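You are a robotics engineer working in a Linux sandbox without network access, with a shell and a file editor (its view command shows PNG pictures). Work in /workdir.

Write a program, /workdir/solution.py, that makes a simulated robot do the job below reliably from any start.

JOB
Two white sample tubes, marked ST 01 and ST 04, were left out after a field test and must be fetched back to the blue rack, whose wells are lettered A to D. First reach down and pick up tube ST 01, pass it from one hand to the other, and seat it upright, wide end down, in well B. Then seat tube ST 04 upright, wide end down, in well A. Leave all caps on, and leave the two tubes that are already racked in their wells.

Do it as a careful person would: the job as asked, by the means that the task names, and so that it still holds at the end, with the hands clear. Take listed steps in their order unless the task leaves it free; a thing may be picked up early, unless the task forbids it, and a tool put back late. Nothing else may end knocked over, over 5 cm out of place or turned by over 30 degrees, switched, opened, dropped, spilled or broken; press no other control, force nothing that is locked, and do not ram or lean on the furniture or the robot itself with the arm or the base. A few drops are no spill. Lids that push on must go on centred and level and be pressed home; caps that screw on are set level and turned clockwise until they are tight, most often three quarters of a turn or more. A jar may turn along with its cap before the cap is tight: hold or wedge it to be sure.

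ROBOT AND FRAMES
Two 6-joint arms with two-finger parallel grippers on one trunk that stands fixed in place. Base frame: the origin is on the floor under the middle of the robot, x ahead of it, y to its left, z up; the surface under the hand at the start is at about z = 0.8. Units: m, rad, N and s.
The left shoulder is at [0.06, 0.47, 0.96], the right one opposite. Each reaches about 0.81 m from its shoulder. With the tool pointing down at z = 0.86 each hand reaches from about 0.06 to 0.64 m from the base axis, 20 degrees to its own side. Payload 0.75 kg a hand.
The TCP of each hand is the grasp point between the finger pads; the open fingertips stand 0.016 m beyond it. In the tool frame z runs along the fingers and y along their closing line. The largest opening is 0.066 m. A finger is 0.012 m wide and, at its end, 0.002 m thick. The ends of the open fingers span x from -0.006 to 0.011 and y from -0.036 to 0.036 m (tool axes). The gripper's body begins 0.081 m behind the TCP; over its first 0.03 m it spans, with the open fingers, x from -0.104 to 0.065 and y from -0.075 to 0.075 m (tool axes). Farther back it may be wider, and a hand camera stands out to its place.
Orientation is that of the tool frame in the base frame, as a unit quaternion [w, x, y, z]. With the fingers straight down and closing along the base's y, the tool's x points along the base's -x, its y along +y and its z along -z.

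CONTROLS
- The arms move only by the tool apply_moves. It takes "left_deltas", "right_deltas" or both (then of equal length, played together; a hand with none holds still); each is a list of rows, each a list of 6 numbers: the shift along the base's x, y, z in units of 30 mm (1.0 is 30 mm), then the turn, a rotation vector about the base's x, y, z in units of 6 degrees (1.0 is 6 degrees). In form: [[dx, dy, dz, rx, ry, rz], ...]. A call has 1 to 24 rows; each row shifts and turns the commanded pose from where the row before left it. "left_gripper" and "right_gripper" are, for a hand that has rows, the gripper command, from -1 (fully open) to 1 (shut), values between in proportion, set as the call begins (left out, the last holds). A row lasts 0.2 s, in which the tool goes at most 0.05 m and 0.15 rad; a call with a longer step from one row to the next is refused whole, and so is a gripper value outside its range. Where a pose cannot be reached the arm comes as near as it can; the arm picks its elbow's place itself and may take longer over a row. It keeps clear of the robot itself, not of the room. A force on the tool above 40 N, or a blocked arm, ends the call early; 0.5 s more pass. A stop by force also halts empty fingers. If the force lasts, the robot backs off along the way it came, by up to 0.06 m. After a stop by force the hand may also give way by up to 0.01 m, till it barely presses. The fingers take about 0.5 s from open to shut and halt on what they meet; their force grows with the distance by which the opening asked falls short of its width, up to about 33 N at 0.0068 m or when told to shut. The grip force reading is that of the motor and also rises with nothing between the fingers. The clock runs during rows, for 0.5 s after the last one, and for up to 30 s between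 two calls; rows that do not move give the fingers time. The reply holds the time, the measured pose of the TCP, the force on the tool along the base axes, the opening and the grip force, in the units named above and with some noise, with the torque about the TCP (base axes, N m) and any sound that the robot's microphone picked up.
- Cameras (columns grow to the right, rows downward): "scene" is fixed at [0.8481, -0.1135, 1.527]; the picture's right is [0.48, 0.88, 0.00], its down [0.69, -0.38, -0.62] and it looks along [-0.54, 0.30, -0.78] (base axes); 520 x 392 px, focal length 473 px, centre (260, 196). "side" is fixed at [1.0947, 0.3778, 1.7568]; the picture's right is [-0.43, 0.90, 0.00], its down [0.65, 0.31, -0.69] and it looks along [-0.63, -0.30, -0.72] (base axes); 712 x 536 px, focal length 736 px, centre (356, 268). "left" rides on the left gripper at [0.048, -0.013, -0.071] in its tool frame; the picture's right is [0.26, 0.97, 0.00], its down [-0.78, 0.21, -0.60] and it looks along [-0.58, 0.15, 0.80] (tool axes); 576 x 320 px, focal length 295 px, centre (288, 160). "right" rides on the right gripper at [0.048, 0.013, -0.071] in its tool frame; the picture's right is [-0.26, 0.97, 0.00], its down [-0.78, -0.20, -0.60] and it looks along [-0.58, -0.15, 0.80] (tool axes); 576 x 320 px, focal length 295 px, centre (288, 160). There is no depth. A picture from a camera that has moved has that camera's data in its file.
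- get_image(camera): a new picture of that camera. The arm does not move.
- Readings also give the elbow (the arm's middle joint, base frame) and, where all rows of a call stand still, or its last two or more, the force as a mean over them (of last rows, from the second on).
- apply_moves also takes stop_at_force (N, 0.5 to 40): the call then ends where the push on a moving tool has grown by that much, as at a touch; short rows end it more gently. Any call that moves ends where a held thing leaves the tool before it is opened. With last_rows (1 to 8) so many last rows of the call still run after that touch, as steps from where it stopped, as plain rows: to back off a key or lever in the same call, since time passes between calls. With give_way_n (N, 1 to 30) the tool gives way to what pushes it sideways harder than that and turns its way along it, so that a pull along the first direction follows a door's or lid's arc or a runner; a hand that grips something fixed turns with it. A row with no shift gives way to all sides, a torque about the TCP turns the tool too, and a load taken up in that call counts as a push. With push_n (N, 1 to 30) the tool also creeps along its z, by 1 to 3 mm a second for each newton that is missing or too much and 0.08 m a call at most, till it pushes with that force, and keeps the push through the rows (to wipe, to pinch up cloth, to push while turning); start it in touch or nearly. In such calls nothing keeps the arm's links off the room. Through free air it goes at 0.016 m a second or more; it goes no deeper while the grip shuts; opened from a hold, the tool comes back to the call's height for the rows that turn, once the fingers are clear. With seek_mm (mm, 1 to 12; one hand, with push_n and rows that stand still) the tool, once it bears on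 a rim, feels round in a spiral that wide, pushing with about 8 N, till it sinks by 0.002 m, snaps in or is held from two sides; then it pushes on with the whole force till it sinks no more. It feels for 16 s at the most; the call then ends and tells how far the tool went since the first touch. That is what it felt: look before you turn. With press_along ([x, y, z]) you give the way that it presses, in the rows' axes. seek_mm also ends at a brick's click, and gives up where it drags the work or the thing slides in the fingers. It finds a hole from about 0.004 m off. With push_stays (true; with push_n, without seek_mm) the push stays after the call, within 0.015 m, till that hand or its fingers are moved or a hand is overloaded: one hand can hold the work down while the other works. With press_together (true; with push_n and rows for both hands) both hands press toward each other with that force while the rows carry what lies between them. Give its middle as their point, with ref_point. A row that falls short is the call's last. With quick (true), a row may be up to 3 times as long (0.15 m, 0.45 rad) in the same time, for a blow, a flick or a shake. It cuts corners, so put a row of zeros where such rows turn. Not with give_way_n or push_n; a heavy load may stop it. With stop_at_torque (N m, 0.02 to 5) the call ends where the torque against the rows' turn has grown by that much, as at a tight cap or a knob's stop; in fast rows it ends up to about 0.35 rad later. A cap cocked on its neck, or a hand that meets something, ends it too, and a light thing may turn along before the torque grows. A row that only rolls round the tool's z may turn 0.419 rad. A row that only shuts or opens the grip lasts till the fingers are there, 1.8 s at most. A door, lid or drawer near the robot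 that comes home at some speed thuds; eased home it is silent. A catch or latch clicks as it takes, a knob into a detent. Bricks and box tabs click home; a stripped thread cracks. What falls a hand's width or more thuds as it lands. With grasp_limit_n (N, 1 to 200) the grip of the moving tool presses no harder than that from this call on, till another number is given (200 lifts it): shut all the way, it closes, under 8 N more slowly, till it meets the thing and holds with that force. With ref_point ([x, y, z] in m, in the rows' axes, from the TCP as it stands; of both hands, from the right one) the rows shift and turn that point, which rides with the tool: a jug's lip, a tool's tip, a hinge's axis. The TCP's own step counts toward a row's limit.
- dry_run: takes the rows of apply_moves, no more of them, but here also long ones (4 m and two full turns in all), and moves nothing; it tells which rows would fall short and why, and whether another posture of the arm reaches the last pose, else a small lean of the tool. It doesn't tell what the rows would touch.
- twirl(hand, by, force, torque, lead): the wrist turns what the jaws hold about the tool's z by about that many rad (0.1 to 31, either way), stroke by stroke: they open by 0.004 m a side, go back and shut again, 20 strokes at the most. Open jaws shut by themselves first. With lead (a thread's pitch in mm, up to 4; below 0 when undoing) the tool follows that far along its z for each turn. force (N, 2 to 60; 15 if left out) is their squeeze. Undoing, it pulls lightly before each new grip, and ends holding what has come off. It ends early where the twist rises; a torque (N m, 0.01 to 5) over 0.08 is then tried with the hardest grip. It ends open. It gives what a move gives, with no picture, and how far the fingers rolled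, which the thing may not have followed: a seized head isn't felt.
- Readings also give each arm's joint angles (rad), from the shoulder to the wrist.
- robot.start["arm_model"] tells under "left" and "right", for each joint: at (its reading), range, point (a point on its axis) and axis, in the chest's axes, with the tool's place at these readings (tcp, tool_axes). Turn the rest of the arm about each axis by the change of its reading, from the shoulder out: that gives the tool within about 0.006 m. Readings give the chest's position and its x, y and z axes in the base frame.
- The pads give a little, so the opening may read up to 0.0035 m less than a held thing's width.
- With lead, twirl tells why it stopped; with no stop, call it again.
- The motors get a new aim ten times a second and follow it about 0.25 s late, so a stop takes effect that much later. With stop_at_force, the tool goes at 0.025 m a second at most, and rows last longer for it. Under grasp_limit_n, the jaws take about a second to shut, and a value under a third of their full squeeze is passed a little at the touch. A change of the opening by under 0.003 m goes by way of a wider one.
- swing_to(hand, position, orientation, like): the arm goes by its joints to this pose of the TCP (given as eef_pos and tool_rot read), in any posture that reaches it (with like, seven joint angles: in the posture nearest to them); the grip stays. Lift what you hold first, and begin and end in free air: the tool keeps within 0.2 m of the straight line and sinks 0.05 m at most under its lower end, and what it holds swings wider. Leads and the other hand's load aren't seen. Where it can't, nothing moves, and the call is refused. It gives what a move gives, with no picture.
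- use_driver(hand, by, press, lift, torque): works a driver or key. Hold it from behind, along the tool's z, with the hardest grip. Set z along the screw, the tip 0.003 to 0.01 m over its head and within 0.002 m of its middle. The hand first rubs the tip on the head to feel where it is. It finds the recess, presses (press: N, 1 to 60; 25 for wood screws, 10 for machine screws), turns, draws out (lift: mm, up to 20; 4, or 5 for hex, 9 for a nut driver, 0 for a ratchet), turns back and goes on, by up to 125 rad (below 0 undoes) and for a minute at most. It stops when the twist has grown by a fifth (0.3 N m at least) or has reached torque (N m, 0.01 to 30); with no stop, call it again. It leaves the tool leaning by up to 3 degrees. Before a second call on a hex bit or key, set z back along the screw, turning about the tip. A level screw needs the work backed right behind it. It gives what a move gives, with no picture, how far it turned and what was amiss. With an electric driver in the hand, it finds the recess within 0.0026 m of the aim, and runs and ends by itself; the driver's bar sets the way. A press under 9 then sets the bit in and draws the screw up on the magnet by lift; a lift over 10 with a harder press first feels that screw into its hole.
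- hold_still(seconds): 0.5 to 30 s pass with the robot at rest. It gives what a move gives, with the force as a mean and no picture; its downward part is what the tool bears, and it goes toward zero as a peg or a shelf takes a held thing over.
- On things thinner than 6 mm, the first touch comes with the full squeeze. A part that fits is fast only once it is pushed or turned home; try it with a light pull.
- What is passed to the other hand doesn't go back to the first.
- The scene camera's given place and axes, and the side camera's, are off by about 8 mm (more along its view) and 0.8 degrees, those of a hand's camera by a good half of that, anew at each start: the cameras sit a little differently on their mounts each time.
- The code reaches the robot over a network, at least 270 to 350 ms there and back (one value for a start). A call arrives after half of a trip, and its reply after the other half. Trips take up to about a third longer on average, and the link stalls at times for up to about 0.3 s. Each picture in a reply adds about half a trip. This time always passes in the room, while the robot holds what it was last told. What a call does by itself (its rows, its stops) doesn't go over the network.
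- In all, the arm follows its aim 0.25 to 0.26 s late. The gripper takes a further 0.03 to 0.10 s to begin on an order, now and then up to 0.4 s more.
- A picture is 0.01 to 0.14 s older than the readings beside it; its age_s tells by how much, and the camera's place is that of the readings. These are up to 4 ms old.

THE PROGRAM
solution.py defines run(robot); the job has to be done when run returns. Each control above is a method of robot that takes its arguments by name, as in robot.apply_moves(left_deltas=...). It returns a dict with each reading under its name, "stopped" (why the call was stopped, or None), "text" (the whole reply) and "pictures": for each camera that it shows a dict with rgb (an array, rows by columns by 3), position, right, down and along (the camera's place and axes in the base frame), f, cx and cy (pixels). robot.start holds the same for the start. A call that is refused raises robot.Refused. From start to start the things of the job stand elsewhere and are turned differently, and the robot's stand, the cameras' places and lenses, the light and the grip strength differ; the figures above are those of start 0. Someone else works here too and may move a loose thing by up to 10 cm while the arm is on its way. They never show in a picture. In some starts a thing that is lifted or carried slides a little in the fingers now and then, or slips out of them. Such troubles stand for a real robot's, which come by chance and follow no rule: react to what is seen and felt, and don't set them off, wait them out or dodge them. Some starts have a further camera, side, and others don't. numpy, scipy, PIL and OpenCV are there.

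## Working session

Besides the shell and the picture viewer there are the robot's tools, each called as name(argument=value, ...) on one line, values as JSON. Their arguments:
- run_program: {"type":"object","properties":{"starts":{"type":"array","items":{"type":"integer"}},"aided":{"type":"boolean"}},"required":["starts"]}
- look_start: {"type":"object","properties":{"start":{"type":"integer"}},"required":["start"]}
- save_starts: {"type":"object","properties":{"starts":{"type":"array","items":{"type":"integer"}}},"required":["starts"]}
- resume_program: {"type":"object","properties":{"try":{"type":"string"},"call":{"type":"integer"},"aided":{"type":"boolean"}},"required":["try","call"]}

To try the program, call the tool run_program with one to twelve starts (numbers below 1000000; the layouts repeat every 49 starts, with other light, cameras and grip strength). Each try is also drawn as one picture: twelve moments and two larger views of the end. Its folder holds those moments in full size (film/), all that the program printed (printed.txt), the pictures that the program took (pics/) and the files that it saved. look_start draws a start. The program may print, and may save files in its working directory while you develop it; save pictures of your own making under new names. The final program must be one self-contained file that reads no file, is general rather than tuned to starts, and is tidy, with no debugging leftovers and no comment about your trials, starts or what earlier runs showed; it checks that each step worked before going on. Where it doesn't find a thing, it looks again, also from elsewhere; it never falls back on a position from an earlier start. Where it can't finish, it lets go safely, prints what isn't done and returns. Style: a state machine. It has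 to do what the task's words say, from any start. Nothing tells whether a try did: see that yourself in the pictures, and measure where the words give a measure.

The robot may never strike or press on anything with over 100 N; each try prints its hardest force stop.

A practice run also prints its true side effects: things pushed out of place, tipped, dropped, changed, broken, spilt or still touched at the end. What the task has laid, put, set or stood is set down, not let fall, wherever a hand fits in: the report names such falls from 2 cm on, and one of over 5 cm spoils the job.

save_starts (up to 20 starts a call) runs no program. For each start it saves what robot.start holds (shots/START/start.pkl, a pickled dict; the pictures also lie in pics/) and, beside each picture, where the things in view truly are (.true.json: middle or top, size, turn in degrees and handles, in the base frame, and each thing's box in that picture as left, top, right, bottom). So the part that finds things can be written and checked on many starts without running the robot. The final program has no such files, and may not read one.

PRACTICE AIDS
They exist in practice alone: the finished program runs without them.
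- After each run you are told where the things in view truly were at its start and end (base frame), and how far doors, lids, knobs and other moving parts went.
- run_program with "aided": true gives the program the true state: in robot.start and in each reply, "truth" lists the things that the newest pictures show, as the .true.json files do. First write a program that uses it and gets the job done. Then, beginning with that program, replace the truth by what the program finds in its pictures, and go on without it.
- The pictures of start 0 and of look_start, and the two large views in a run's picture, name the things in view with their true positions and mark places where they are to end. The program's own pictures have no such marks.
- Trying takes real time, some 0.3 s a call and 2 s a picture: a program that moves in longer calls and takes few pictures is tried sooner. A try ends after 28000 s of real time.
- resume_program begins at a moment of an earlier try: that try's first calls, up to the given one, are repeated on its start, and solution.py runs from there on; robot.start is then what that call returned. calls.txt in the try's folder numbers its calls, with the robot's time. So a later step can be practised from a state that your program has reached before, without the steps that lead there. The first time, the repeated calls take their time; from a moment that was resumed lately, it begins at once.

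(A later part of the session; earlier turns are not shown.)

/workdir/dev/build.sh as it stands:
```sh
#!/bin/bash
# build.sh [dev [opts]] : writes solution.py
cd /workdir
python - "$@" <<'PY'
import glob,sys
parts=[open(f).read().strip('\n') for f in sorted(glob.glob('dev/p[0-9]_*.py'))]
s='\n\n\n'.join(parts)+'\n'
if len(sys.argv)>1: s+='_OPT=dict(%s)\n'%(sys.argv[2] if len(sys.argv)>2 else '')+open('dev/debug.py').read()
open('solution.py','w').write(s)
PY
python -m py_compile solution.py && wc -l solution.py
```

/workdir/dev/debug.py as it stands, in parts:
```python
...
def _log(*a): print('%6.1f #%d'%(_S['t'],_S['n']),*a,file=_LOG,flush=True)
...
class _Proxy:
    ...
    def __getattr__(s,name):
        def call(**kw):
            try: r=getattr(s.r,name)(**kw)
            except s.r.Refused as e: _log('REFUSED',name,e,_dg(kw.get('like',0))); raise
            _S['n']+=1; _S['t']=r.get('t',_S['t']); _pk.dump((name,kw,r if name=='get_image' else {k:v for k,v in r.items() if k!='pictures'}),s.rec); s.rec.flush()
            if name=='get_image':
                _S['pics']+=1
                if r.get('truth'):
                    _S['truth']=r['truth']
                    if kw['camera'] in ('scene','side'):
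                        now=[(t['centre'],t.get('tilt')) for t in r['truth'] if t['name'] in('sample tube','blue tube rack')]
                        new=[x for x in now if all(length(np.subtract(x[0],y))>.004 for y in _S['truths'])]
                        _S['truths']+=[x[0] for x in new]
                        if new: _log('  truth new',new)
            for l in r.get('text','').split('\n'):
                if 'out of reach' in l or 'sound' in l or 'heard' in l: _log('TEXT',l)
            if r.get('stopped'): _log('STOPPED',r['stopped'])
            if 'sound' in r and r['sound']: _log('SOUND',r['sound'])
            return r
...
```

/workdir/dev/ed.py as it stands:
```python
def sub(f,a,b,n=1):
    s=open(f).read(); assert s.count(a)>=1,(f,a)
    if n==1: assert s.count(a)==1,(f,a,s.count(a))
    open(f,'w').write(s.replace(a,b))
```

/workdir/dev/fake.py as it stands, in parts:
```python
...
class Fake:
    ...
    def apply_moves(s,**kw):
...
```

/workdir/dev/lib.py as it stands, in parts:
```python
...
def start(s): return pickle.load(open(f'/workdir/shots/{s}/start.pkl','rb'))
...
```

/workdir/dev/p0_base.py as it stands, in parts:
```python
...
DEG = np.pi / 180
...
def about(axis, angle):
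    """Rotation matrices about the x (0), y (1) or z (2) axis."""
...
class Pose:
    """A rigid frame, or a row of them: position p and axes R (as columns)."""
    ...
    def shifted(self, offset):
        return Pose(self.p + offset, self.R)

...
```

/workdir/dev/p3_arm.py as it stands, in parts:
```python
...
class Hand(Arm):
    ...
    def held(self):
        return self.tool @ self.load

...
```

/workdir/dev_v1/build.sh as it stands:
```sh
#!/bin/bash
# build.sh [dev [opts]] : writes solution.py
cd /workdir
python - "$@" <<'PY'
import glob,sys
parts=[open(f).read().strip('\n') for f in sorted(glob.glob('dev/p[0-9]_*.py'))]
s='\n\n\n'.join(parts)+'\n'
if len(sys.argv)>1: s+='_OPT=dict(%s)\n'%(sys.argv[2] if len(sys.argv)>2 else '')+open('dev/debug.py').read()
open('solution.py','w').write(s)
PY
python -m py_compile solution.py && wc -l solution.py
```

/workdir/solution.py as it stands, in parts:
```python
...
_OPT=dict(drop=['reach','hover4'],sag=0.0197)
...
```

```bash
cd /workdir/dev; python - <<'E'
from ed import sub
sub('debug.py','''        def call(**kw):
            try: r=getattr''','''        def call(**kw):
            if name in ('apply_moves','swing_to') and _S['job'] and (_OPT.get('fib') or _OPT.get('rand')):
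                G=_S.setdefault('G',np.random.default_rng(int(abs(s.start['left_eef_pos'][0]+s.start['pictures']['scene']['position'][0])*1e6)+_OPT.get('seed',0)))
                if 'at' not in _S: _S['at']=G.integers(1,70,_OPT.get('rand',0)).tolist(); _S['held']=0
                for h in _S['job'].world.hands:
                    if h.load:
                        _S['held']+=1
                        if G.random()<_OPT.get('fib',0):
                            d=G.uniform(.004,.022); a=G.normal(0,4)*DEG; _log('TEST FIB',h.name,round(d*1000),round(a/DEG,1))
                            h.load=Pose(R=about(1,a))@h.load.shifted(d*h.load.axis)
                        if _S['held'] in _S['at']:
                            _log('TEST DROP',h.name,np.round(h.held.p,3))
                            for g in (0.1,1.0): r=s.r.apply_moves(**{h.name+'_deltas':[[0]*6]*5,h.name+'_gripper':g})
                            if r[h.name+'_width']<.007 and (h.name+'_deltas' in kw or kw.get('hand')==h.name) and G.random()<.5:
                                r['stopped']='TEST the held thing left the tool'; return r
            try: r=getattr''')
E
cat > brief.sh <<'E'
#!/bin/bash
# brief.sh RUNPREFIX
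for d in /workdir/runs/$1_start*; do echo "-- $(basename $d)"; awk '/== /{s=$4} /TEST|SETBACK|STOPPED|REFUSED|Traceback|Error/{print s": "$0}' $d/log.txt | cut -c1-130 | head -${2:-14}; done
E
chmod +x brief.sh; ./build.sh dev "fib=0.08"; python -c "
import random; print([random.randrange(1000000) for _ in range(6)])"
```

```text
2237 solution.py
[228737, 184877, 588075, 336552, 774862, 746122]
```

run_program(starts=[3,11,19,27,35,43], aided=true)

```text
start 3: the program ran to its end; ended at 286 s after 200 calls; force stops 0; side effects: none; picture: runs/040_start3/film.png
truly, at the start (base frame, m): sample tube middle [0.579, 0.148, 0.895], turned 119.0 degrees; rack well B top [0.534, -0.082, 0.808], turned -90.0 degrees; sample tube middle [0.316, 0.088, 0.895], turned -82.0 degrees; rack well A top [0.534, -0.016, 0.808], turned -90.0 degrees; tube cap middle [0.534, -0.148, 0.995], turned -80.0 degrees; tube cap middle [0.316, 0.088, 0.986], turned -82.0 degrees; tube cap middle [0.534, -0.214, 0.995], turned -105.0 degrees; sample tube middle [0.534, -0.148, 0.903], turned -80.0 degrees; sample tube middle [0.534, -0.214, 0.903], turned -105.0 degrees; gravel stone middle [0.487, 0.776, 0.805], turned 44.0 degrees; blue tube rack middle [0.53, -0.115, 0.819], turned -90.0 degrees; gravel stone middle [0.497, 0.79, 0.803], turned -33.0 degrees; pebble middle [0.496, 0.813, 0.804], turned -47.0 degrees; gravel stone middle [0.493, 0.839, 0.805], turned -20.0 degrees; gravel stone middle [0.486, 0.866, 0.804], turned 48.0 degrees; pebble middle [0.517, 0.793, 0.804], turned -64.0 degrees
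truly, at the end (base frame, m): sample tube middle [0.534, -0.082, 0.903], turned -43.0 degrees; rack well B top [0.534, -0.082, 0.808], turned -90.0 degrees; sample tube middle [0.534, -0.016, 0.903], turned -101.0 degrees; rack well A top [0.534, -0.016, 0.808], turned -90.0 degrees; tube cap middle [0.534, -0.214, 0.995], turned -105.0 degrees; tube cap middle [0.534, -0.148, 0.995], turned -80.0 degrees; sample tube middle [0.534, -0.214, 0.903], turned -105.0 degrees; tube cap middle [0.534, -0.082, 0.995], turned -43.0 degrees; sample tube middle [0.534, -0.148, 0.903], turned -80.0 degrees; crust crumb middle [0.557, 0.365, 0.804], turned -38.0 degrees; crust crumb middle [0.554, 0.321, 0.804], turned 0.0 degrees; grey rock core middle [0.545, -0.551, 0.809], turned -90.0 degrees; crust crumb middle [0.519, 0.237, 0.804], turned -37.0 degrees; crust crumb middle [0.573, 0.441, 0.803], turned -72.0 degrees; crust crumb middle [0.505, 0.209, 0.804], turned -71.0 degrees; brown rock core middle [0.545, -0.591, 0.809], turned -90.0 degrees
Both tubes are seated in their wells.

start 11: the program ran to its end; ended at 304 s after 227 calls; force stops 0; side effects: none; picture: runs/040_start11/film.png
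truly, at the start (base frame, m): sample tube middle [0.496, 0.265, 0.895], turned -71.0 degrees; rack well B top [0.534, -0.132, 0.808], turned -90.0 degrees; sample tube middle [0.29, 0.082, 0.895], turned -61.0 degrees; rack well A top [0.534, -0.066, 0.808], turned -90.0 degrees; tube cap middle [0.29, 0.082, 0.986], turned -61.0 degrees; tube cap middle [0.496, 0.265, 0.986], turned -71.0 degrees; tube cap middle [0.534, -0.198, 0.995], turned -80.0 degrees; tube cap middle [0.534, -0.264, 0.995], turned -105.0 degrees; sample tube middle [0.534, -0.198, 0.903], turned -80.0 degrees; crust crumb middle [0.505, 0.159, 0.804], turned -71.0 degrees; crust crumb middle [0.519, 0.187, 0.804], turned -37.0 degrees; sample tube middle [0.534, -0.264, 0.903], turned -105.0 degrees; blue tube rack middle [0.53, -0.165, 0.819], turned -90.0 degrees; crust crumb middle [0.555, 0.147, 0.803], turned 88.0 degrees; crust crumb middle [0.564, 0.162, 0.803], turned 82.0 degrees; crust crumb middle [0.584, 0.198, 0.804], turned 28.0 degrees
truly, at the end (base frame, m): sample tube middle [0.534, -0.131, 0.903], turned 129.0 degrees; rack well B top [0.534, -0.132, 0.808], turned -90.0 degrees; sample tube middle [0.533, -0.065, 0.903], turned -47.0 degrees; rack well A top [0.534, -0.066, 0.808], turned -90.0 degrees; tube cap middle [0.534, -0.264, 0.995], turned -105.0 degrees; tube cap middle [0.534, -0.198, 0.995], turned -80.0 degrees; sample tube middle [0.534, -0.264, 0.903], turned -105.0 degrees; tube cap middle [0.534, -0.131, 0.995], turned 129.0 degrees; sample tube middle [0.534, -0.198, 0.903], turned -80.0 degrees; tube cap middle [0.533, -0.065, 0.995], turned -47.0 degrees; crust crumb middle [0.519, 0.187, 0.804], turned -37.0 degrees; grey rock core middle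 [0.545, -0.601, 0.809], turned -90.0 degrees; blue tube rack middle [0.53, -0.165, 0.819], turned -90.0 degrees; crust crumb middle [0.505, 0.159, 0.804], turned -71.0 degrees; tester power switch middle [0.736, -0.403, 0.891], turned to -0.0 degrees (shut 0.0, open 18.0); crust crumb middle [0.584, 0.198, 0.804], turned 28.0 degrees
truly, parts that move: tester power switch turns from 0 (shut) to 18 (open) degrees: -0 at the start, -0 to -0 on the way, -0 at the end
Both tubes are seated in their wells.

start 19: the program ran to its end; ended at 337 s after 235 calls; force stops 0; side effects: none; picture: runs/040_start19/film.png
truly, at the start (base frame, m): sample tube middle [0.51, 0.222, 0.895], turned 123.0 degrees; rack well B top [0.534, -0.132, 0.808], turned -90.0 degrees; sample tube middle [0.349, 0.107, 0.895], turned 89.0 degrees; rack well A top [0.534, -0.066, 0.808], turned -90.0 degrees; tube cap middle [0.349, 0.107, 0.986], turned 89.0 degrees; tube cap middle [0.534, -0.198, 0.995], turned -80.0 degrees; tube cap middle [0.51, 0.222, 0.986], turned 123.0 degrees; tube cap middle [0.534, -0.264, 0.995], turned -105.0 degrees; sample tube middle [0.534, -0.198, 0.903], turned -80.0 degrees; sample tube middle [0.534, -0.264, 0.903], turned -105.0 degrees; blue tube rack middle [0.53, -0.165, 0.819], turned -90.0 degrees; crust crumb middle [0.505, 0.159, 0.804], turned -71.0 degrees; crust crumb middle [0.519, 0.187, 0.804], turned -37.0 degrees; crust crumb middle [0.564, 0.162, 0.803], turned 82.0 degrees; crust crumb middle [0.614, 0.088, 0.803], turned -87.0 degrees; crust crumb middle [0.554, 0.271, 0.804], turned 0.0 degrees
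truly, at the end (base frame, m): sample tube middle [0.535, -0.132, 0.903], turned -49.0 degrees; rack well B top [0.534, -0.132, 0.808], turned -90.0 degrees; sample tube middle [0.534, -0.068, 0.903], turned 85.0 degrees; rack well A top [0.535, -0.066, 0.808], turned -90.0 degrees; tube cap middle [0.534, -0.264, 0.995], turned -105.0 degrees; tube cap middle [0.534, -0.198, 0.995], turned -80.0 degrees; sample tube middle [0.534, -0.264, 0.903], turned -105.0 degrees; tube cap middle [0.535, -0.132, 0.995], turned -49.0 degrees; sample tube middle [0.534, -0.198, 0.903], turned -80.0 degrees; crust crumb middle [0.557, 0.315, 0.804], turned -38.0 degrees; tube cap middle [0.534, -0.068, 0.995], turned 85.0 degrees; crust crumb middle [0.554, 0.271, 0.804], turned 0.0 degrees; crust crumb middle [0.588, 0.507, 0.804], turned -90.0 degrees; crust crumb middle [0.519, 0.187, 0.804], turned -37.0 degrees; grey rock core middle [0.545, -0.601, 0.809], turned -90.0 degrees; crust crumb middle [0.505, 0.159, 0.804], turned -71.0 degrees
Both tubes are seated in their wells.

start 27: the program ran to its end; ended at 325 s after 233 calls; force stops 0; side effects: none; picture: runs/040_start27/film.png
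truly, at the start (base frame, m): sample tube middle [0.594, 0.365, 0.895], turned -4.0 degrees; rack well B top [0.534, -0.032, 0.808], turned -90.0 degrees; sample tube middle [0.396, 0.169, 0.895], turned -144.0 degrees; rack well A top [0.534, 0.034, 0.808], turned -90.0 degrees; tube cap middle [0.534, -0.098, 0.995], turned -80.0 degrees; tube cap middle [0.396, 0.169, 0.986], turned -144.0 degrees; tube cap middle [0.534, -0.164, 0.995], turned -105.0 degrees; tube cap middle [0.594, 0.365, 0.986], turned -4.0 degrees; sample tube middle [0.534, -0.098, 0.903], turned -80.0 degrees; sample tube middle [0.534, -0.164, 0.903], turned -105.0 degrees; blue tube rack middle [0.53, -0.065, 0.819], turned -90.0 degrees; crust crumb middle [0.554, 0.371, 0.804], turned 0.0 degrees; crust crumb middle [0.557, 0.415, 0.804], turned -38.0 degrees; crust crumb middle [0.519, 0.287, 0.804], turned -37.0 degrees; crust crumb middle [0.505, 0.259, 0.804], turned -71.0 degrees; crust crumb middle [0.573, 0.49, 0.803], turned -72.0 degrees
truly, at the end (base frame, m): sample tube middle [0.533, -0.032, 0.903], turned -162.0 degrees; rack well B top [0.534, -0.032, 0.808], turned -90.0 degrees; sample tube middle [0.535, 0.033, 0.903], turned -163.0 degrees; rack well A top [0.534, 0.034, 0.808], turned -90.0 degrees; tube cap middle [0.534, -0.164, 0.995], turned -105.0 degrees; tube cap middle [0.534, -0.098, 0.995], turned -80.0 degrees; sample tube middle [0.534, -0.164, 0.903], turned -105.0 degrees; grey rock core middle [0.545, -0.501, 0.809], turned -90.0 degrees; crust crumb middle [0.519, 0.287, 0.804], turned -37.0 degrees; crust crumb middle [0.505, 0.259, 0.804], turned -71.0 degrees; crust crumb middle [0.554, 0.371, 0.804], turned 0.0 degrees; crust crumb middle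 [0.557, 0.415, 0.804], turned -38.0 degrees; brown rock core middle [0.545, -0.541, 0.809], turned -90.0 degrees; white core tray middle [0.545, -0.54, 0.806], turned -90.0 degrees; cream rock core middle [0.545, -0.581, 0.809], turned -90.0 degrees; crust crumb middle [0.564, 0.262, 0.803], turned 82.0 degrees
Both tubes are seated in their wells.

start 35: the program ran to its end; ended at 306 s after 217 calls; force stops 0; side effects: none; picture: runs/040_start35/film.png
truly, at the start (base frame, m): sample tube middle [0.521, 0.17, 0.895], turned 17.0 degrees; rack well B top [0.534, -0.082, 0.808], turned -90.0 degrees; sample tube middle [0.334, 0.081, 0.895], turned 92.0 degrees; rack well A top [0.534, -0.016, 0.808], turned -90.0 degrees; tube cap middle [0.334, 0.081, 0.986], turned 92.0 degrees; tube cap middle [0.521, 0.17, 0.986], turned 17.0 degrees; tube cap middle [0.534, -0.148, 0.995], turned -80.0 degrees; tube cap middle [0.534, -0.214, 0.995], turned -105.0 degrees; sample tube middle [0.534, -0.148, 0.903], turned -80.0 degrees; sample tube middle [0.534, -0.214, 0.903], turned -105.0 degrees; blue tube rack middle [0.53, -0.115, 0.819], turned -90.0 degrees; crust crumb middle [0.505, 0.209, 0.804], turned -71.0 degrees; crust crumb middle [0.519, 0.237, 0.804], turned -37.0 degrees; crust crumb middle [0.554, 0.321, 0.804], turned 0.0 degrees; crust crumb middle [0.584, 0.248, 0.804], turned 28.0 degrees; crust crumb middle [0.557, 0.365, 0.804], turned -38.0 degrees
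truly, at the end (base frame, m): sample tube middle [0.533, -0.079, 0.903], turned -132.0 degrees; rack well B top [0.534, -0.082, 0.808], turned -90.0 degrees; sample tube middle [0.534, -0.016, 0.903], turned 74.0 degrees; rack well A top [0.534, -0.016, 0.808], turned -90.0 degrees; tube cap middle [0.534, -0.214, 0.995], turned -105.0 degrees; tube cap middle [0.534, -0.148, 0.995], turned -80.0 degrees; sample tube middle [0.534, -0.214, 0.903], turned -105.0 degrees; tube cap middle [0.533, -0.079, 0.995], turned -132.0 degrees; sample tube middle [0.534, -0.148, 0.903], turned -80.0 degrees; crust crumb middle [0.505, 0.209, 0.804], turned -71.0 degrees; grey rock core middle [0.545, -0.551, 0.809], turned -90.0 degrees; brown rock core middle [0.545, -0.591, 0.809], turned -90.0 degrees; white core tray middle [0.545, -0.59, 0.806], turned -90.0 degrees; tube cap middle [0.534, -0.016, 0.995], turned 74.0 degrees; cream rock core middle [0.545, -0.631, 0.809], turned -90.0 degrees
truly, parts that move: tester power switch turns from 0 (shut) to 18 (open) degrees: -0 at the start, -0 to -0 on the way, -0 at the end; tester lid turns from 0 (shut) to 100 (open) degrees: -0 at the start, -0 to -0 on the way, -0 at the end
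Both tubes are seated in their wells.

start 43: the program ran to its end; ended at 313 s after 223 calls; force stops 0; side effects: none; picture: runs/040_start43/film.png
truly, at the start (base frame, m): sample tube middle [0.568, 0.171, 0.895], turned 50.0 degrees; rack well B top [0.534, -0.082, 0.808], turned -90.0 degrees; sample tube middle [0.362, 0.036, 0.895], turned -65.0 degrees; rack well A top [0.534, -0.016, 0.808], turned -90.0 degrees; tube cap middle [0.362, 0.036, 0.986], turned -65.0 degrees; tube cap middle [0.534, -0.148, 0.995], turned -80.0 degrees; tube cap middle [0.534, -0.214, 0.995], turned -105.0 degrees; sample tube middle [0.534, -0.148, 0.903], turned -80.0 degrees; sample tube middle [0.534, -0.214, 0.903], turned -105.0 degrees; blue tube rack middle [0.53, -0.115, 0.819], turned -90.0 degrees; gravel stone middle [0.487, 0.776, 0.805], turned 44.0 degrees; gravel stone middle [0.497, 0.79, 0.803], turned -33.0 degrees; pebble middle [0.496, 0.813, 0.804], turned -47.0 degrees; gravel stone middle [0.493, 0.839, 0.805], turned -20.0 degrees; gravel stone middle [0.486, 0.866, 0.804], turned 48.0 degrees; pebble middle [0.517, 0.793, 0.804], turned -64.0 degrees
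truly, at the end (base frame, m): sample tube middle [0.534, -0.084, 0.903], turned -75.0 degrees; rack well B top [0.534, -0.082, 0.808], turned -90.0 degrees; sample tube middle [0.536, -0.014, 0.903], turned -98.0 degrees; rack well A top [0.534, -0.016, 0.808], turned -90.0 degrees; tube cap middle [0.534, -0.214, 0.995], turned -105.0 degrees; tube cap middle [0.534, -0.148, 0.995], turned -80.0 degrees; sample tube middle [0.534, -0.214, 0.903], turned -105.0 degrees; tube cap middle [0.534, -0.084, 0.995], turned -75.0 degrees; sample tube middle [0.534, -0.148, 0.903], turned -80.0 degrees; grey rock core middle [0.545, -0.551, 0.809], turned -90.0 degrees; brown rock core middle [0.545, -0.591, 0.809], turned -90.0 degrees; tube cap middle [0.536, -0.014, 0.995], turned -98.0 degrees; white core tray middle [0.545, -0.59, 0.806], turned -90.0 degrees; tester power switch middle [0.736, -0.353, 0.891], turned to -0.0 degrees (shut 0.0, open 18.0); cream rock core middle [0.545, -0.631, 0.809], turned -90.0 degrees
truly, parts that move: tester power switch turns from 0 (shut) to 18 (open) degrees: -0 at the start, -0 to -0 on the way, -0 at the end
Both tubes are seated in their wells.
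```

```bash
cd /workdir/dev; ./brief.sh 040
```

```text
-- 040_start11
HOVER:   82.5 #60 TEST FIB right 5 -1.2
ALIGN:  128.6 #95 TEST FIB right 20 4.3
LIFT:  211.3 #154 TEST FIB left 17 -4.0
ALIGN:  255.8 #189 TEST FIB left 21 -7.5
-- 040_start19
PRESENT:   75.9 #48 TEST FIB left 9 -6.4
PRESENT:   79.3 #49 TEST FIB left 10 3.0
GRASP:  107.7 #72 TEST FIB left 13 0.9
LET_GO:  112.2 #74 TEST FIB right 11 4.3
HOVER:  230.9 #158 TEST FIB left 21 -1.0
HOVER:  245.3 #167 TEST FIB left 7 5.3
ALIGN:  268.8 #185 TEST FIB left 17 0.2
LOWER:  281.3 #198 TEST FIB left 17 3.3
-- 040_start27
PRESENT:   62.1 #43 TEST FIB left 21 6.0
PRESENT:   66.9 #48 TEST FIB left 10 -0.6
REACH:   82.8 #61 TEST FIB left 16 0.7
LET_GO:  101.6 #73 TEST FIB right 20 1.1
HOVER:  103.1 #76 TEST FIB right 12 5.5
HOVER:  108.8 #79 TEST FIB right 5 7.6
HOVER:  116.2 #85 TEST FIB right 4 1.8
HOVER:  140.3 #102 TEST FIB right 6 3.0
ALIGN:  161.4 #117 TEST FIB right 11 -2.3
LIFT:  240.0 #173 TEST FIB left 16 -3.1
HOVER:  244.3 #177 TEST FIB left 5 1.8
ALIGN:  279.1 #203 TEST FIB left 8 5.3
-- 040_start3
PRESENT:   58.9 #44 TEST FIB left 5 0.8
REACH:   65.5 #48 TEST FIB left 14 -0.6
HOVER:  115.1 #83 TEST FIB right 19 1.2
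LOWER:  142.8 #105 TEST FIB right 10 1.7
HOVER:  214.3 #150 TEST FIB left 20 -1.5
LOWER:  253.1 #182 TEST FIB left 5 0.1
-- 040_start35
PRESENT:   61.9 #39 TEST FIB left 11 1.8
LET_GO:  102.7 #70 TEST FIB right 12 0.6
-- 040_start43
REACH:   72.5 #49 TEST FIB left 15 -4.6
REACH:   75.8 #53 TEST FIB left 9 -0.8
HOVER:  111.7 #79 TEST FIB right 22 -7.0
HOVER:  233.6 #168 TEST FIB left 18 1.4
LOWER:  283.9 #205 TEST FIB left 8 1.8
RELEASE:  285.4 #209 TEST FIB left 19 3.3
```

```bash
cd /workdir/dev; ./build.sh dev "rand=2"
```

```text
2237 solution.py
```

run_program(starts=[1,7,14,22,30,38,45,47], aided=true)

```text
start 1: the program ran to its end; ended at 296 s after 219 calls; force stops 0; side effects: none; picture: runs/041_start1/film.png
truly, at the start (base frame, m): sample tube middle [0.577, 0.164, 0.895], turned 166.0 degrees; rack well B top [0.534, -0.082, 0.808], turned -90.0 degrees; sample tube middle [0.355, 0.085, 0.895], turned 123.0 degrees; rack well A top [0.534, -0.016, 0.808], turned -90.0 degrees; tube cap middle [0.355, 0.085, 0.986], turned 123.0 degrees; tube cap middle [0.534, -0.148, 0.995], turned -80.0 degrees; tube cap middle [0.534, -0.214, 0.995], turned -105.0 degrees; sample tube middle [0.534, -0.148, 0.903], turned -80.0 degrees; sample tube middle [0.534, -0.214, 0.903], turned -105.0 degrees; blue tube rack middle [0.53, -0.115, 0.819], turned -90.0 degrees; tube cap middle [0.577, 0.164, 0.986], turned 166.0 degrees; crust crumb middle [0.505, 0.209, 0.804], turned -71.0 degrees; crust crumb middle [0.519, 0.237, 0.804], turned -37.0 degrees; crust crumb middle [0.555, 0.197, 0.803], turned 88.0 degrees; crust crumb middle [0.564, 0.212, 0.803], turned 82.0 degrees; crust crumb middle [0.614, 0.138, 0.803], turned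 -87.0 degrees
truly, at the end (base frame, m): sample tube middle [0.534, -0.083, 0.903], turned 13.0 degrees; rack well B top [0.534, -0.082, 0.808], turned -90.0 degrees; sample tube middle [0.531, -0.013, 0.903], turned 111.0 degrees; rack well A top [0.534, -0.016, 0.808], turned -90.0 degrees; tube cap middle [0.534, -0.214, 0.995], turned -105.0 degrees; tube cap middle [0.534, -0.148, 0.995], turned -80.0 degrees; sample tube middle [0.534, -0.214, 0.903], turned -105.0 degrees; tube cap middle [0.534, -0.083, 0.995], turned 13.0 degrees; sample tube middle [0.534, -0.148, 0.903], turned -80.0 degrees; crust crumb middle [0.505, 0.209, 0.804], turned -71.0 degrees; grey rock core middle [0.545, -0.551, 0.809], turned -90.0 degrees; crust crumb middle [0.584, 0.248, 0.804], turned 28.0 degrees; crust crumb middle [0.564, 0.212, 0.803], turned 82.0 degrees; brown rock core middle [0.545, -0.591, 0.809], turned -90.0 degrees; crust crumb middle [0.555, 0.197, 0.803], turned 88.0 degrees; white core tray middle [0.545, -0.59, 0.806], turned -90.0 degrees
truly, parts that move: tester power switch turns from 0 (shut) to 18 (open) degrees: -0 at the start, -0 to -0 on the way, -0 at the end
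Both tubes are seated in their wells.

start 7: the program ran to its end; ended at 290 s after 198 calls; force stops 0; side effects: none; picture: runs/041_start7/film.png
truly, at the start (base frame, m): sample tube middle [0.616, 0.197, 0.895], turned -58.0 degrees; rack well B top [0.534, -0.082, 0.808], turned -90.0 degrees; sample tube middle [0.449, 0.069, 0.895], turned 141.0 degrees; rack well A top [0.534, -0.016, 0.808], turned -90.0 degrees; tube cap middle [0.449, 0.069, 0.986], turned 141.0 degrees; tube cap middle [0.534, -0.148, 0.995], turned -80.0 degrees; tube cap middle [0.534, -0.214, 0.995], turned -105.0 degrees; sample tube middle [0.534, -0.148, 0.903], turned -80.0 degrees; sample tube middle [0.534, -0.214, 0.903], turned -105.0 degrees; blue tube rack middle [0.53, -0.115, 0.819], turned -90.0 degrees; tube cap middle [0.616, 0.197, 0.986], turned -58.0 degrees; crust crumb middle [0.505, 0.209, 0.804], turned -71.0 degrees; crust crumb middle [0.519, 0.237, 0.804], turned -37.0 degrees; crust crumb middle [0.614, 0.138, 0.803], turned -87.0 degrees; crust crumb middle [0.677, 0.041, 0.803], turned 41.0 degrees; crust crumb middle [0.564, 0.212, 0.803], turned 82.0 degrees
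truly, at the end (base frame, m): sample tube middle [0.534, -0.082, 0.903], turned 144.0 degrees; rack well B top [0.534, -0.082, 0.808], turned -90.0 degrees; sample tube middle [0.534, -0.017, 0.903], turned 101.0 degrees; rack well A top [0.534, -0.016, 0.808], turned -90.0 degrees; tube cap middle [0.534, -0.214, 0.995], turned -105.0 degrees; tube cap middle [0.534, -0.148, 0.995], turned -80.0 degrees; sample tube middle [0.534, -0.214, 0.903], turned -105.0 degrees; tube cap middle [0.534, -0.082, 0.995], turned 144.0 degrees; crust crumb middle [0.557, 0.365, 0.804], turned -38.0 degrees; crust crumb middle [0.554, 0.321, 0.804], turned 0.0 degrees; sample tube middle [0.534, -0.148, 0.903], turned -80.0 degrees; crust crumb middle [0.519, 0.237, 0.804], turned -37.0 degrees; crust crumb middle [0.505, 0.209, 0.804], turned -71.0 degrees; grey rock core middle [0.545, -0.551, 0.809], turned -90.0 degrees; crust crumb middle [0.584, 0.248, 0.804], turned 28.0 degrees; crust crumb middle [0.564, 0.212, 0.803], turned 82.0 degrees
Both tubes are seated in their wells.

start 14: the program ran to its end; ended at 326 s after 231 calls; force stops 0; side effects: none; picture: runs/041_start14/film.png
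truly, at the start (base frame, m): sample tube middle [0.61, 0.195, 0.895], turned -163.0 degrees; rack well B top [0.534, -0.082, 0.808], turned -90.0 degrees; sample tube middle [0.437, 0.048, 0.895], turned 19.0 degrees; rack well A top [0.534, -0.016, 0.808], turned -90.0 degrees; tube cap middle [0.437, 0.048, 0.986], turned 19.0 degrees; tube cap middle [0.534, -0.148, 0.995], turned -80.0 degrees; tube cap middle [0.534, -0.214, 0.995], turned -105.0 degrees; sample tube middle [0.534, -0.148, 0.903], turned -80.0 degrees; sample tube middle [0.534, -0.214, 0.903], turned -105.0 degrees; tube cap middle [0.61, 0.195, 0.986], turned -163.0 degrees; blue tube rack middle [0.53, -0.115, 0.819], turned -90.0 degrees; crust crumb middle [0.505, 0.209, 0.804], turned -71.0 degrees; crust crumb middle [0.519, 0.237, 0.804], turned -37.0 degrees; crust crumb middle [0.555, 0.197, 0.803], turned 88.0 degrees; crust crumb middle [0.564, 0.212, 0.803], turned 82.0 degrees; crust crumb middle [0.584, 0.248, 0.804], turned 28.0 degrees
truly, at the end (base frame, m): sample tube middle [0.533, -0.083, 0.903], turned 58.0 degrees; rack well B top [0.532, -0.083, 0.808], turned -90.0 degrees; sample tube middle [0.532, -0.016, 0.903], turned -17.0 degrees; rack well A top [0.532, -0.017, 0.808], turned -90.0 degrees; tube cap middle [0.533, -0.215, 0.995], turned -105.0 degrees; tube cap middle [0.533, -0.149, 0.995], turned -80.0 degrees; sample tube middle [0.533, -0.215, 0.903], turned -105.0 degrees; tube cap middle [0.533, -0.083, 0.995], turned 58.0 degrees; sample tube middle [0.533, -0.149, 0.903], turned -80.0 degrees; crust crumb middle [0.519, 0.237, 0.804], turned -37.0 degrees; crust crumb middle [0.505, 0.209, 0.804], turned -71.0 degrees; grey rock core middle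 [0.545, -0.551, 0.809], turned -90.0 degrees; brown rock core middle [0.545, -0.591, 0.809], turned -90.0 degrees; crust crumb middle [0.584, 0.248, 0.804], turned 28.0 degrees; tube cap middle [0.532, -0.016, 0.995], turned -17.0 degrees; white core tray middle [0.545, -0.59, 0.806], turned -90.0 degrees
truly, parts that move: tester power switch turns from 0 (shut) to 18 (open) degrees: -0 at the start, -0 to -0 on the way, -0 at the end
Both tubes are seated in their wells.

start 22: the program ran to its end; ended at 461 s after 310 calls; force stops 0; side effects: none; picture: runs/041_start22/film.png
truly, at the start (base frame, m): sample tube middle [0.56, 0.172, 0.895], turned 16.0 degrees; rack well B top [0.534, -0.082, 0.808], turned -90.0 degrees; sample tube middle [0.434, 0.119, 0.895], turned 45.0 degrees; rack well A top [0.534, -0.016, 0.808], turned -90.0 degrees; tube cap middle [0.434, 0.119, 0.986], turned 45.0 degrees; tube cap middle [0.56, 0.172, 0.986], turned 16.0 degrees; tube cap middle [0.534, -0.148, 0.995], turned -80.0 degrees; tube cap middle [0.534, -0.214, 0.995], turned -105.0 degrees; sample tube middle [0.534, -0.148, 0.903], turned -80.0 degrees; crust crumb middle [0.505, 0.209, 0.804], turned -71.0 degrees; sample tube middle [0.534, -0.214, 0.903], turned -105.0 degrees; crust crumb middle [0.519, 0.237, 0.804], turned -37.0 degrees; blue tube rack middle [0.53, -0.115, 0.819], turned -90.0 degrees; crust crumb middle [0.555, 0.197, 0.803], turned 88.0 degrees; crust crumb middle [0.564, 0.212, 0.803], turned 82.0 degrees; crust crumb middle [0.554, 0.321, 0.804], turned 0.0 degrees
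truly, at the end (base frame, m): sample tube middle [0.533, -0.082, 0.903], turned 56.0 degrees; rack well B top [0.534, -0.082, 0.808], turned -90.0 degrees; sample tube middle [0.533, -0.017, 0.903], turned 4.0 degrees; rack well A top [0.534, -0.016, 0.808], turned -90.0 degrees; tube cap middle [0.534, -0.214, 0.995], turned -105.0 degrees; tube cap middle [0.534, -0.148, 0.995], turned -80.0 degrees; sample tube middle [0.534, -0.214, 0.903], turned -105.0 degrees; crust crumb middle [0.557, 0.365, 0.804], turned -38.0 degrees; tube cap middle [0.533, -0.082, 0.995], turned 56.0 degrees; crust crumb middle [0.554, 0.321, 0.804], turned 0.0 degrees; crust crumb middle [0.519, 0.237, 0.804], turned -37.0 degrees; sample tube middle [0.534, -0.148, 0.903], turned -80.0 degrees; crust crumb middle [0.505, 0.209, 0.804], turned -71.0 degrees; grey rock core middle [0.545, -0.551, 0.809], turned -90.0 degrees; crust crumb middle [0.584, 0.248, 0.804], turned 28.0 degrees; brown rock core middle [0.545, -0.591, 0.809], turned -90.0 degrees
truly, parts that move: tester power switch turns from 0 (shut) to 18 (open) degrees: -0 at the start, -0 to -0 on the way, -0 at the end; green test button slides from 0 (shut) to 4 (open) mm: -0 at the start, -0 to -0 on the way, -0 at the end
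Could not grasp the tube: the tube has left the left hand
Both tubes are seated in their wells.

start 30: the program ran to its end; ended at 502 s after 324 calls; force stops 3, the hardest at 40 N; side effects: crumb was pushed out of place; crumb was pushed out of place; picture: runs/041_start30/film.png
truly, at the start (base frame, m): sample tube middle [0.63, 0.161, 0.895], turned -41.0 degrees; rack well B top [0.584, -0.082, 0.808], turned -90.0 degrees; sample tube middle [0.415, 0.081, 0.895], turned -115.0 degrees; rack well A top [0.584, -0.016, 0.808], turned -90.0 degrees; tube cap middle [0.415, 0.081, 0.986], turned -115.0 degrees; tube cap middle [0.584, -0.148, 0.995], turned -80.0 degrees; tube cap middle [0.584, -0.214, 0.995], turned -105.0 degrees; sample tube middle [0.584, -0.148, 0.903], turned -80.0 degrees; tube cap middle [0.63, 0.161, 0.986], turned -41.0 degrees; sample tube middle [0.584, -0.214, 0.903], turned -105.0 degrees; blue tube rack middle [0.58, -0.115, 0.819], turned -90.0 degrees; crust crumb middle [0.555, 0.209, 0.804], turned -71.0 degrees; crust crumb middle [0.569, 0.237, 0.804], turned -37.0 degrees; crust crumb middle [0.604, 0.321, 0.804], turned 0.0 degrees; crust crumb middle [0.634, 0.248, 0.804], turned 28.0 degrees; crust crumb middle [0.607, 0.365, 0.804], turned -38.0 degrees
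truly, at the end (base frame, m): sample tube middle [0.586, -0.082, 0.903], turned -44.0 degrees; rack well B top [0.584, -0.082, 0.808], turned -90.0 degrees; sample tube middle [0.584, -0.015, 0.903], turned -139.0 degrees; rack well A top [0.584, -0.016, 0.808], turned -90.0 degrees; tube cap middle [0.584, -0.214, 0.995], turned -105.0 degrees; tube cap middle [0.584, -0.148, 0.995], turned -80.0 degrees; sample tube middle [0.584, -0.214, 0.903], turned -105.0 degrees; tube cap middle [0.586, -0.082, 0.995], turned -44.0 degrees; crust crumb middle [0.607, 0.365, 0.804], turned -38.0 degrees; sample tube middle [0.584, -0.148, 0.903], turned -80.0 degrees; crust crumb middle [0.569, 0.237, 0.804], turned -37.0 degrees; grey rock core middle [0.595, -0.551, 0.809], turned -90.0 degrees; brown rock core middle [0.595, -0.591, 0.809], turned -90.0 degrees
truly, parts that move: tester power switch turns from 0 (shut) to 18 (open) degrees: -0 at the start, -0 to -0 on the way, -0 at the end
Could not hold the tube out to the other hand: the tube has left the left hand
Could not grasp the tube: the left arm was stopped: stopped in row 3 (left hand): the force on the tool passed its limit at 40 N (the readings are from after the stop); the commanded pose is now the measured one
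Could not hold the tube out to the other hand: the left arm was stopped: stopped in row 3 (left hand): the force on the tool passed its limit at 40 N (the readings are from after the stop); the commanded pose is now the measured one
Could not hold the tube out to the other hand: the tube has left the left hand
Both tubes are seated in their wells.

start 38: the program ran to its end; ended at 625 s after 384 calls; force stops 0; side effects: tube was dropped, not set down; picture: runs/041_start38/film.png
truly, at the start (base frame, m): sample tube middle [0.544, 0.348, 0.895], turned 130.0 degrees; rack well B top [0.584, -0.032, 0.808], turned -90.0 degrees; sample tube middle [0.448, 0.189, 0.895], turned 115.0 degrees; rack well A top [0.584, 0.034, 0.808], turned -90.0 degrees; tube cap middle [0.448, 0.189, 0.986], turned 115.0 degrees; tube cap middle [0.544, 0.348, 0.986], turned 130.0 degrees; tube cap middle [0.584, -0.098, 0.995], turned -80.0 degrees; tube cap middle [0.584, -0.164, 0.995], turned -105.0 degrees; crust crumb middle [0.555, 0.259, 0.804], turned -71.0 degrees; crust crumb middle [0.569, 0.287, 0.804], turned -37.0 degrees; sample tube middle [0.584, -0.098, 0.903], turned -80.0 degrees; crust crumb middle [0.604, 0.371, 0.804], turned 0.0 degrees; sample tube middle [0.584, -0.164, 0.903], turned -105.0 degrees; blue tube rack middle [0.58, -0.065, 0.819], turned -90.0 degrees; crust crumb middle [0.605, 0.247, 0.803], turned 88.0 degrees; crust crumb middle [0.614, 0.262, 0.803], turned 82.0 degrees
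truly, at the end (base frame, m): sample tube middle [0.585, -0.032, 0.903], turned -73.0 degrees; rack well B top [0.584, -0.032, 0.808], turned -90.0 degrees; sample tube middle [0.583, 0.034, 0.903], turned 79.0 degrees; rack well A top [0.584, 0.034, 0.808], turned -90.0 degrees; tube cap middle [0.584, -0.164, 0.995], turned -105.0 degrees; tube cap middle [0.584, -0.098, 0.995], turned -80.0 degrees; crust crumb middle [0.569, 0.287, 0.804], turned -37.0 degrees; crust crumb middle [0.555, 0.259, 0.804], turned -71.0 degrees; sample tube middle [0.584, -0.164, 0.903], turned -105.0 degrees; crust crumb middle [0.604, 0.371, 0.804], turned 0.0 degrees; crust crumb middle [0.607, 0.415, 0.804], turned -38.0 degrees; grey rock core middle [0.595, -0.501, 0.809], turned -90.0 degrees; brown rock core middle [0.595, -0.541, 0.809], turned -90.0 degrees; crust crumb middle [0.605, 0.247, 0.803], turned 88.0 degrees; crust crumb middle [0.614, 0.262, 0.803], turned 82.0 degrees; white core tray middle [0.595, -0.54, 0.806], turned -90.0 degrees
Could not hold the tube out to the other hand: the tube has left the left hand
Could not bring the tube over its well: the tube has left the left hand
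Both tubes are seated in their wells.

start 45: the program ran to its end; ended at 380 s after 259 calls; force stops 0; side effects: none; picture: runs/041_start45/film.png
truly, at the start (base frame, m): sample tube middle [0.556, 0.218, 0.895], turned 25.0 degrees; rack well B top [0.534, -0.032, 0.808], turned -90.0 degrees; sample tube middle [0.416, 0.185, 0.895], turned 141.0 degrees; rack well A top [0.534, 0.034, 0.808], turned -90.0 degrees; tube cap middle [0.416, 0.185, 0.986], turned 141.0 degrees; tube cap middle [0.556, 0.218, 0.986], turned 25.0 degrees; tube cap middle [0.534, -0.098, 0.995], turned -80.0 degrees; tube cap middle [0.534, -0.164, 0.995], turned -105.0 degrees; crust crumb middle [0.505, 0.259, 0.804], turned -71.0 degrees; crust crumb middle [0.519, 0.287, 0.804], turned -37.0 degrees; sample tube middle [0.534, -0.098, 0.903], turned -80.0 degrees; crust crumb middle [0.554, 0.371, 0.804], turned 0.0 degrees; sample tube middle [0.534, -0.164, 0.903], turned -105.0 degrees; crust crumb middle [0.564, 0.262, 0.803], turned 82.0 degrees; crust crumb middle [0.584, 0.298, 0.804], turned 28.0 degrees; crust crumb middle [0.557, 0.415, 0.804], turned -38.0 degrees
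truly, at the end (base frame, m): sample tube middle [0.534, -0.033, 0.903], turned 161.0 degrees; rack well B top [0.534, -0.032, 0.808], turned -90.0 degrees; sample tube middle [0.534, 0.035, 0.903], turned 116.0 degrees; rack well A top [0.534, 0.034, 0.808], turned -90.0 degrees; tube cap middle [0.534, -0.164, 0.995], turned -105.0 degrees; tube cap middle [0.534, -0.098, 0.995], turned -80.0 degrees; sample tube middle [0.534, -0.164, 0.903], turned -105.0 degrees; crust crumb middle [0.519, 0.287, 0.804], turned -37.0 degrees; crust crumb middle [0.505, 0.259, 0.804], turned -71.0 degrees; crust crumb middle [0.554, 0.371, 0.804], turned 0.0 degrees; crust crumb middle [0.557, 0.415, 0.804], turned -38.0 degrees; grey rock core middle [0.545, -0.501, 0.809], turned -90.0 degrees; brown rock core middle [0.545, -0.541, 0.809], turned -90.0 degrees; white core tray middle [0.545, -0.54, 0.806], turned -90.0 degrees; crust crumb middle [0.564, 0.262, 0.803], turned 82.0 degrees; crust crumb middle [0.584, 0.298, 0.804], turned 28.0 degrees
truly, parts that move: tester power switch turns from 0 (shut) to 18 (open) degrees: -0 at the start, -0 to -0 on the way, -0 at the end
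Could not hold the tube out to the other hand: the tube has left the left hand
Both tubes are seated in their wells.

start 47: the program ran to its end; ended at 397 s after 278 calls; force stops 0; side effects: none; picture: runs/041_start47/film.png
truly, at the start (base frame, m): sample tube middle [0.549, 0.171, 0.895], turned -81.0 degrees; rack well B top [0.584, -0.082, 0.808], turned -90.0 degrees; sample tube middle [0.338, 0.088, 0.895], turned 129.0 degrees; rack well A top [0.584, -0.016, 0.808], turned -90.0 degrees; tube cap middle [0.338, 0.088, 0.986], turned 129.0 degrees; tube cap middle [0.549, 0.171, 0.986], turned -81.0 degrees; tube cap middle [0.584, -0.148, 0.995], turned -80.0 degrees; tube cap middle [0.584, -0.214, 0.995], turned -105.0 degrees; sample tube middle [0.584, -0.148, 0.903], turned -80.0 degrees; sample tube middle [0.584, -0.214, 0.903], turned -105.0 degrees; blue tube rack middle [0.58, -0.115, 0.819], turned -90.0 degrees; crust crumb middle [0.555, 0.209, 0.804], turned -71.0 degrees; crust crumb middle [0.569, 0.237, 0.804], turned -37.0 degrees
truly, at the end (base frame, m): sample tube middle [0.585, -0.081, 0.903], turned 127.0 degrees; rack well B top [0.584, -0.082, 0.808], turned -90.0 degrees; sample tube middle [0.582, -0.017, 0.903], turned 109.0 degrees; rack well A top [0.584, -0.016, 0.808], turned -90.0 degrees; tube cap middle [0.584, -0.214, 0.995], turned -105.0 degrees; tube cap middle [0.584, -0.148, 0.995], turned -80.0 degrees; sample tube middle [0.584, -0.214, 0.903], turned -105.0 degrees; tube cap middle [0.585, -0.081, 0.995], turned 127.0 degrees; crust crumb middle [0.604, 0.321, 0.804], turned 0.0 degrees; sample tube middle [0.584, -0.148, 0.903], turned -80.0 degrees; crust crumb middle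 [0.569, 0.237, 0.804], turned -37.0 degrees; crust crumb middle [0.555, 0.209, 0.804], turned -71.0 degrees; grey rock core middle [0.595, -0.551, 0.809], turned -90.0 degrees; brown rock core middle [0.595, -0.591, 0.809], turned -90.0 degrees
truly, parts that move: tester power switch turns from 0 (shut) to 18 (open) degrees: -0 at the start, -0 to -0 on the way, -0 at the end
Could not bring the tube over its well: the tube has left the left hand
Both tubes are seated in their wells.
```

```bash
cd /workdir/dev; ./brief.sh 041 8
```

```text
-- 041_start1
ALIGN:  230.6 #176 TEST DROP left [ 0.532 -0.013  0.844]
LOWER:  256.8 #194 TEST DROP left [ 0.537 -0.017  0.84 ]
-- 041_start14
HOVER:   94.5 #65 TEST DROP right [0.284 0.081 0.86 ]
ALIGN:  152.8 #106 TEST DROP right [ 0.536 -0.07   0.848]
-- 041_start22
GRASP:  139.6 #91 TEST DROP left [0.285 0.009 0.863]
GRASP:  145.2 #92 !! SETBACK the tube has left the left hand
LET_GO:  238.4 #151 TEST DROP left [ 0.348 -0.135  0.856]
-- 041_start30
PRESENT:   51.9 #37 TEST DROP left [0.621 0.147 0.899]
PRESENT:   58.1 #38 !! SETBACK the tube has left the left hand
GRASP:  106.7 #66 STOPPED stopped in row 3 (left hand): the force on the tool passed its limit at 40 N (the readings are from afte
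GRASP:  106.7 #66 !! SETBACK the left arm was stopped: stopped in row 3 (left hand): the force on the tool passed its limit at 40 
PRESENT:  181.7 #111 STOPPED stopped in row 3 (left hand): the force on the tool passed its limit at 40 N (the readings are from a
PRESENT:  181.7 #111 !! SETBACK the left arm was stopped: stopped in row 3 (left hand): the force on the tool passed its limit at 
PRESENT:  187.8 #116 STOPPED stopped (left hand): the force on the tool passed its limit at 40 N (the readings are from after the 
PRESENT:  187.8 #116 !! SETBACK the tube has left the left hand
-- 041_start38
PRESENT:   57.0 #37 TEST DROP left [0.532 0.204 1.074]
PRESENT:   57.0 #37 !! SETBACK the tube has left the left hand
PRESENT:  216.0 #118 REFUSED swing_to it found no way there; nothing moved [48.7, 11.8, 0.0, 94.5, 49.9, 30.6, -56.0]
HOVER:  272.4 #157 TEST DROP left [0.569 0.01  1.04 ]
HOVER:  278.8 #158 !! SETBACK the tube has left the left hand
PUT_DOWN:  349.5 #194 REFUSED swing_to it found no way there; nothing moved [55.8, 8.9, 0.0, 112.9, 4.8, -12.8, -0.3]
-- 041_start45
PRESENT:   60.8 #38 TEST DROP left [0.39  0.033 1.03 ]
PRESENT:   60.8 #38 !! SETBACK the tube has left the left hand
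LIFT:  112.2 #66 TEST DROP right [0.384 0.01  0.8  ]
HOVER:  180.9 #110 REFUSED swing_to it found no way there; nothing moved [56.9, 18.5, 0.0, 79.9, 54.9, -16.2, -42.1]
-- 041_start47
LOWER:  157.4 #117 TEST DROP right [ 0.584 -0.081  0.844]
HOVER:  254.4 #177 TEST DROP left [0.562 0.162 0.918]
HOVER:  254.4 #177 !! SETBACK the tube has left the left hand
-- 041_start7
ALIGN:  144.4 #100 TEST DROP right [ 0.526 -0.081  0.842]
```

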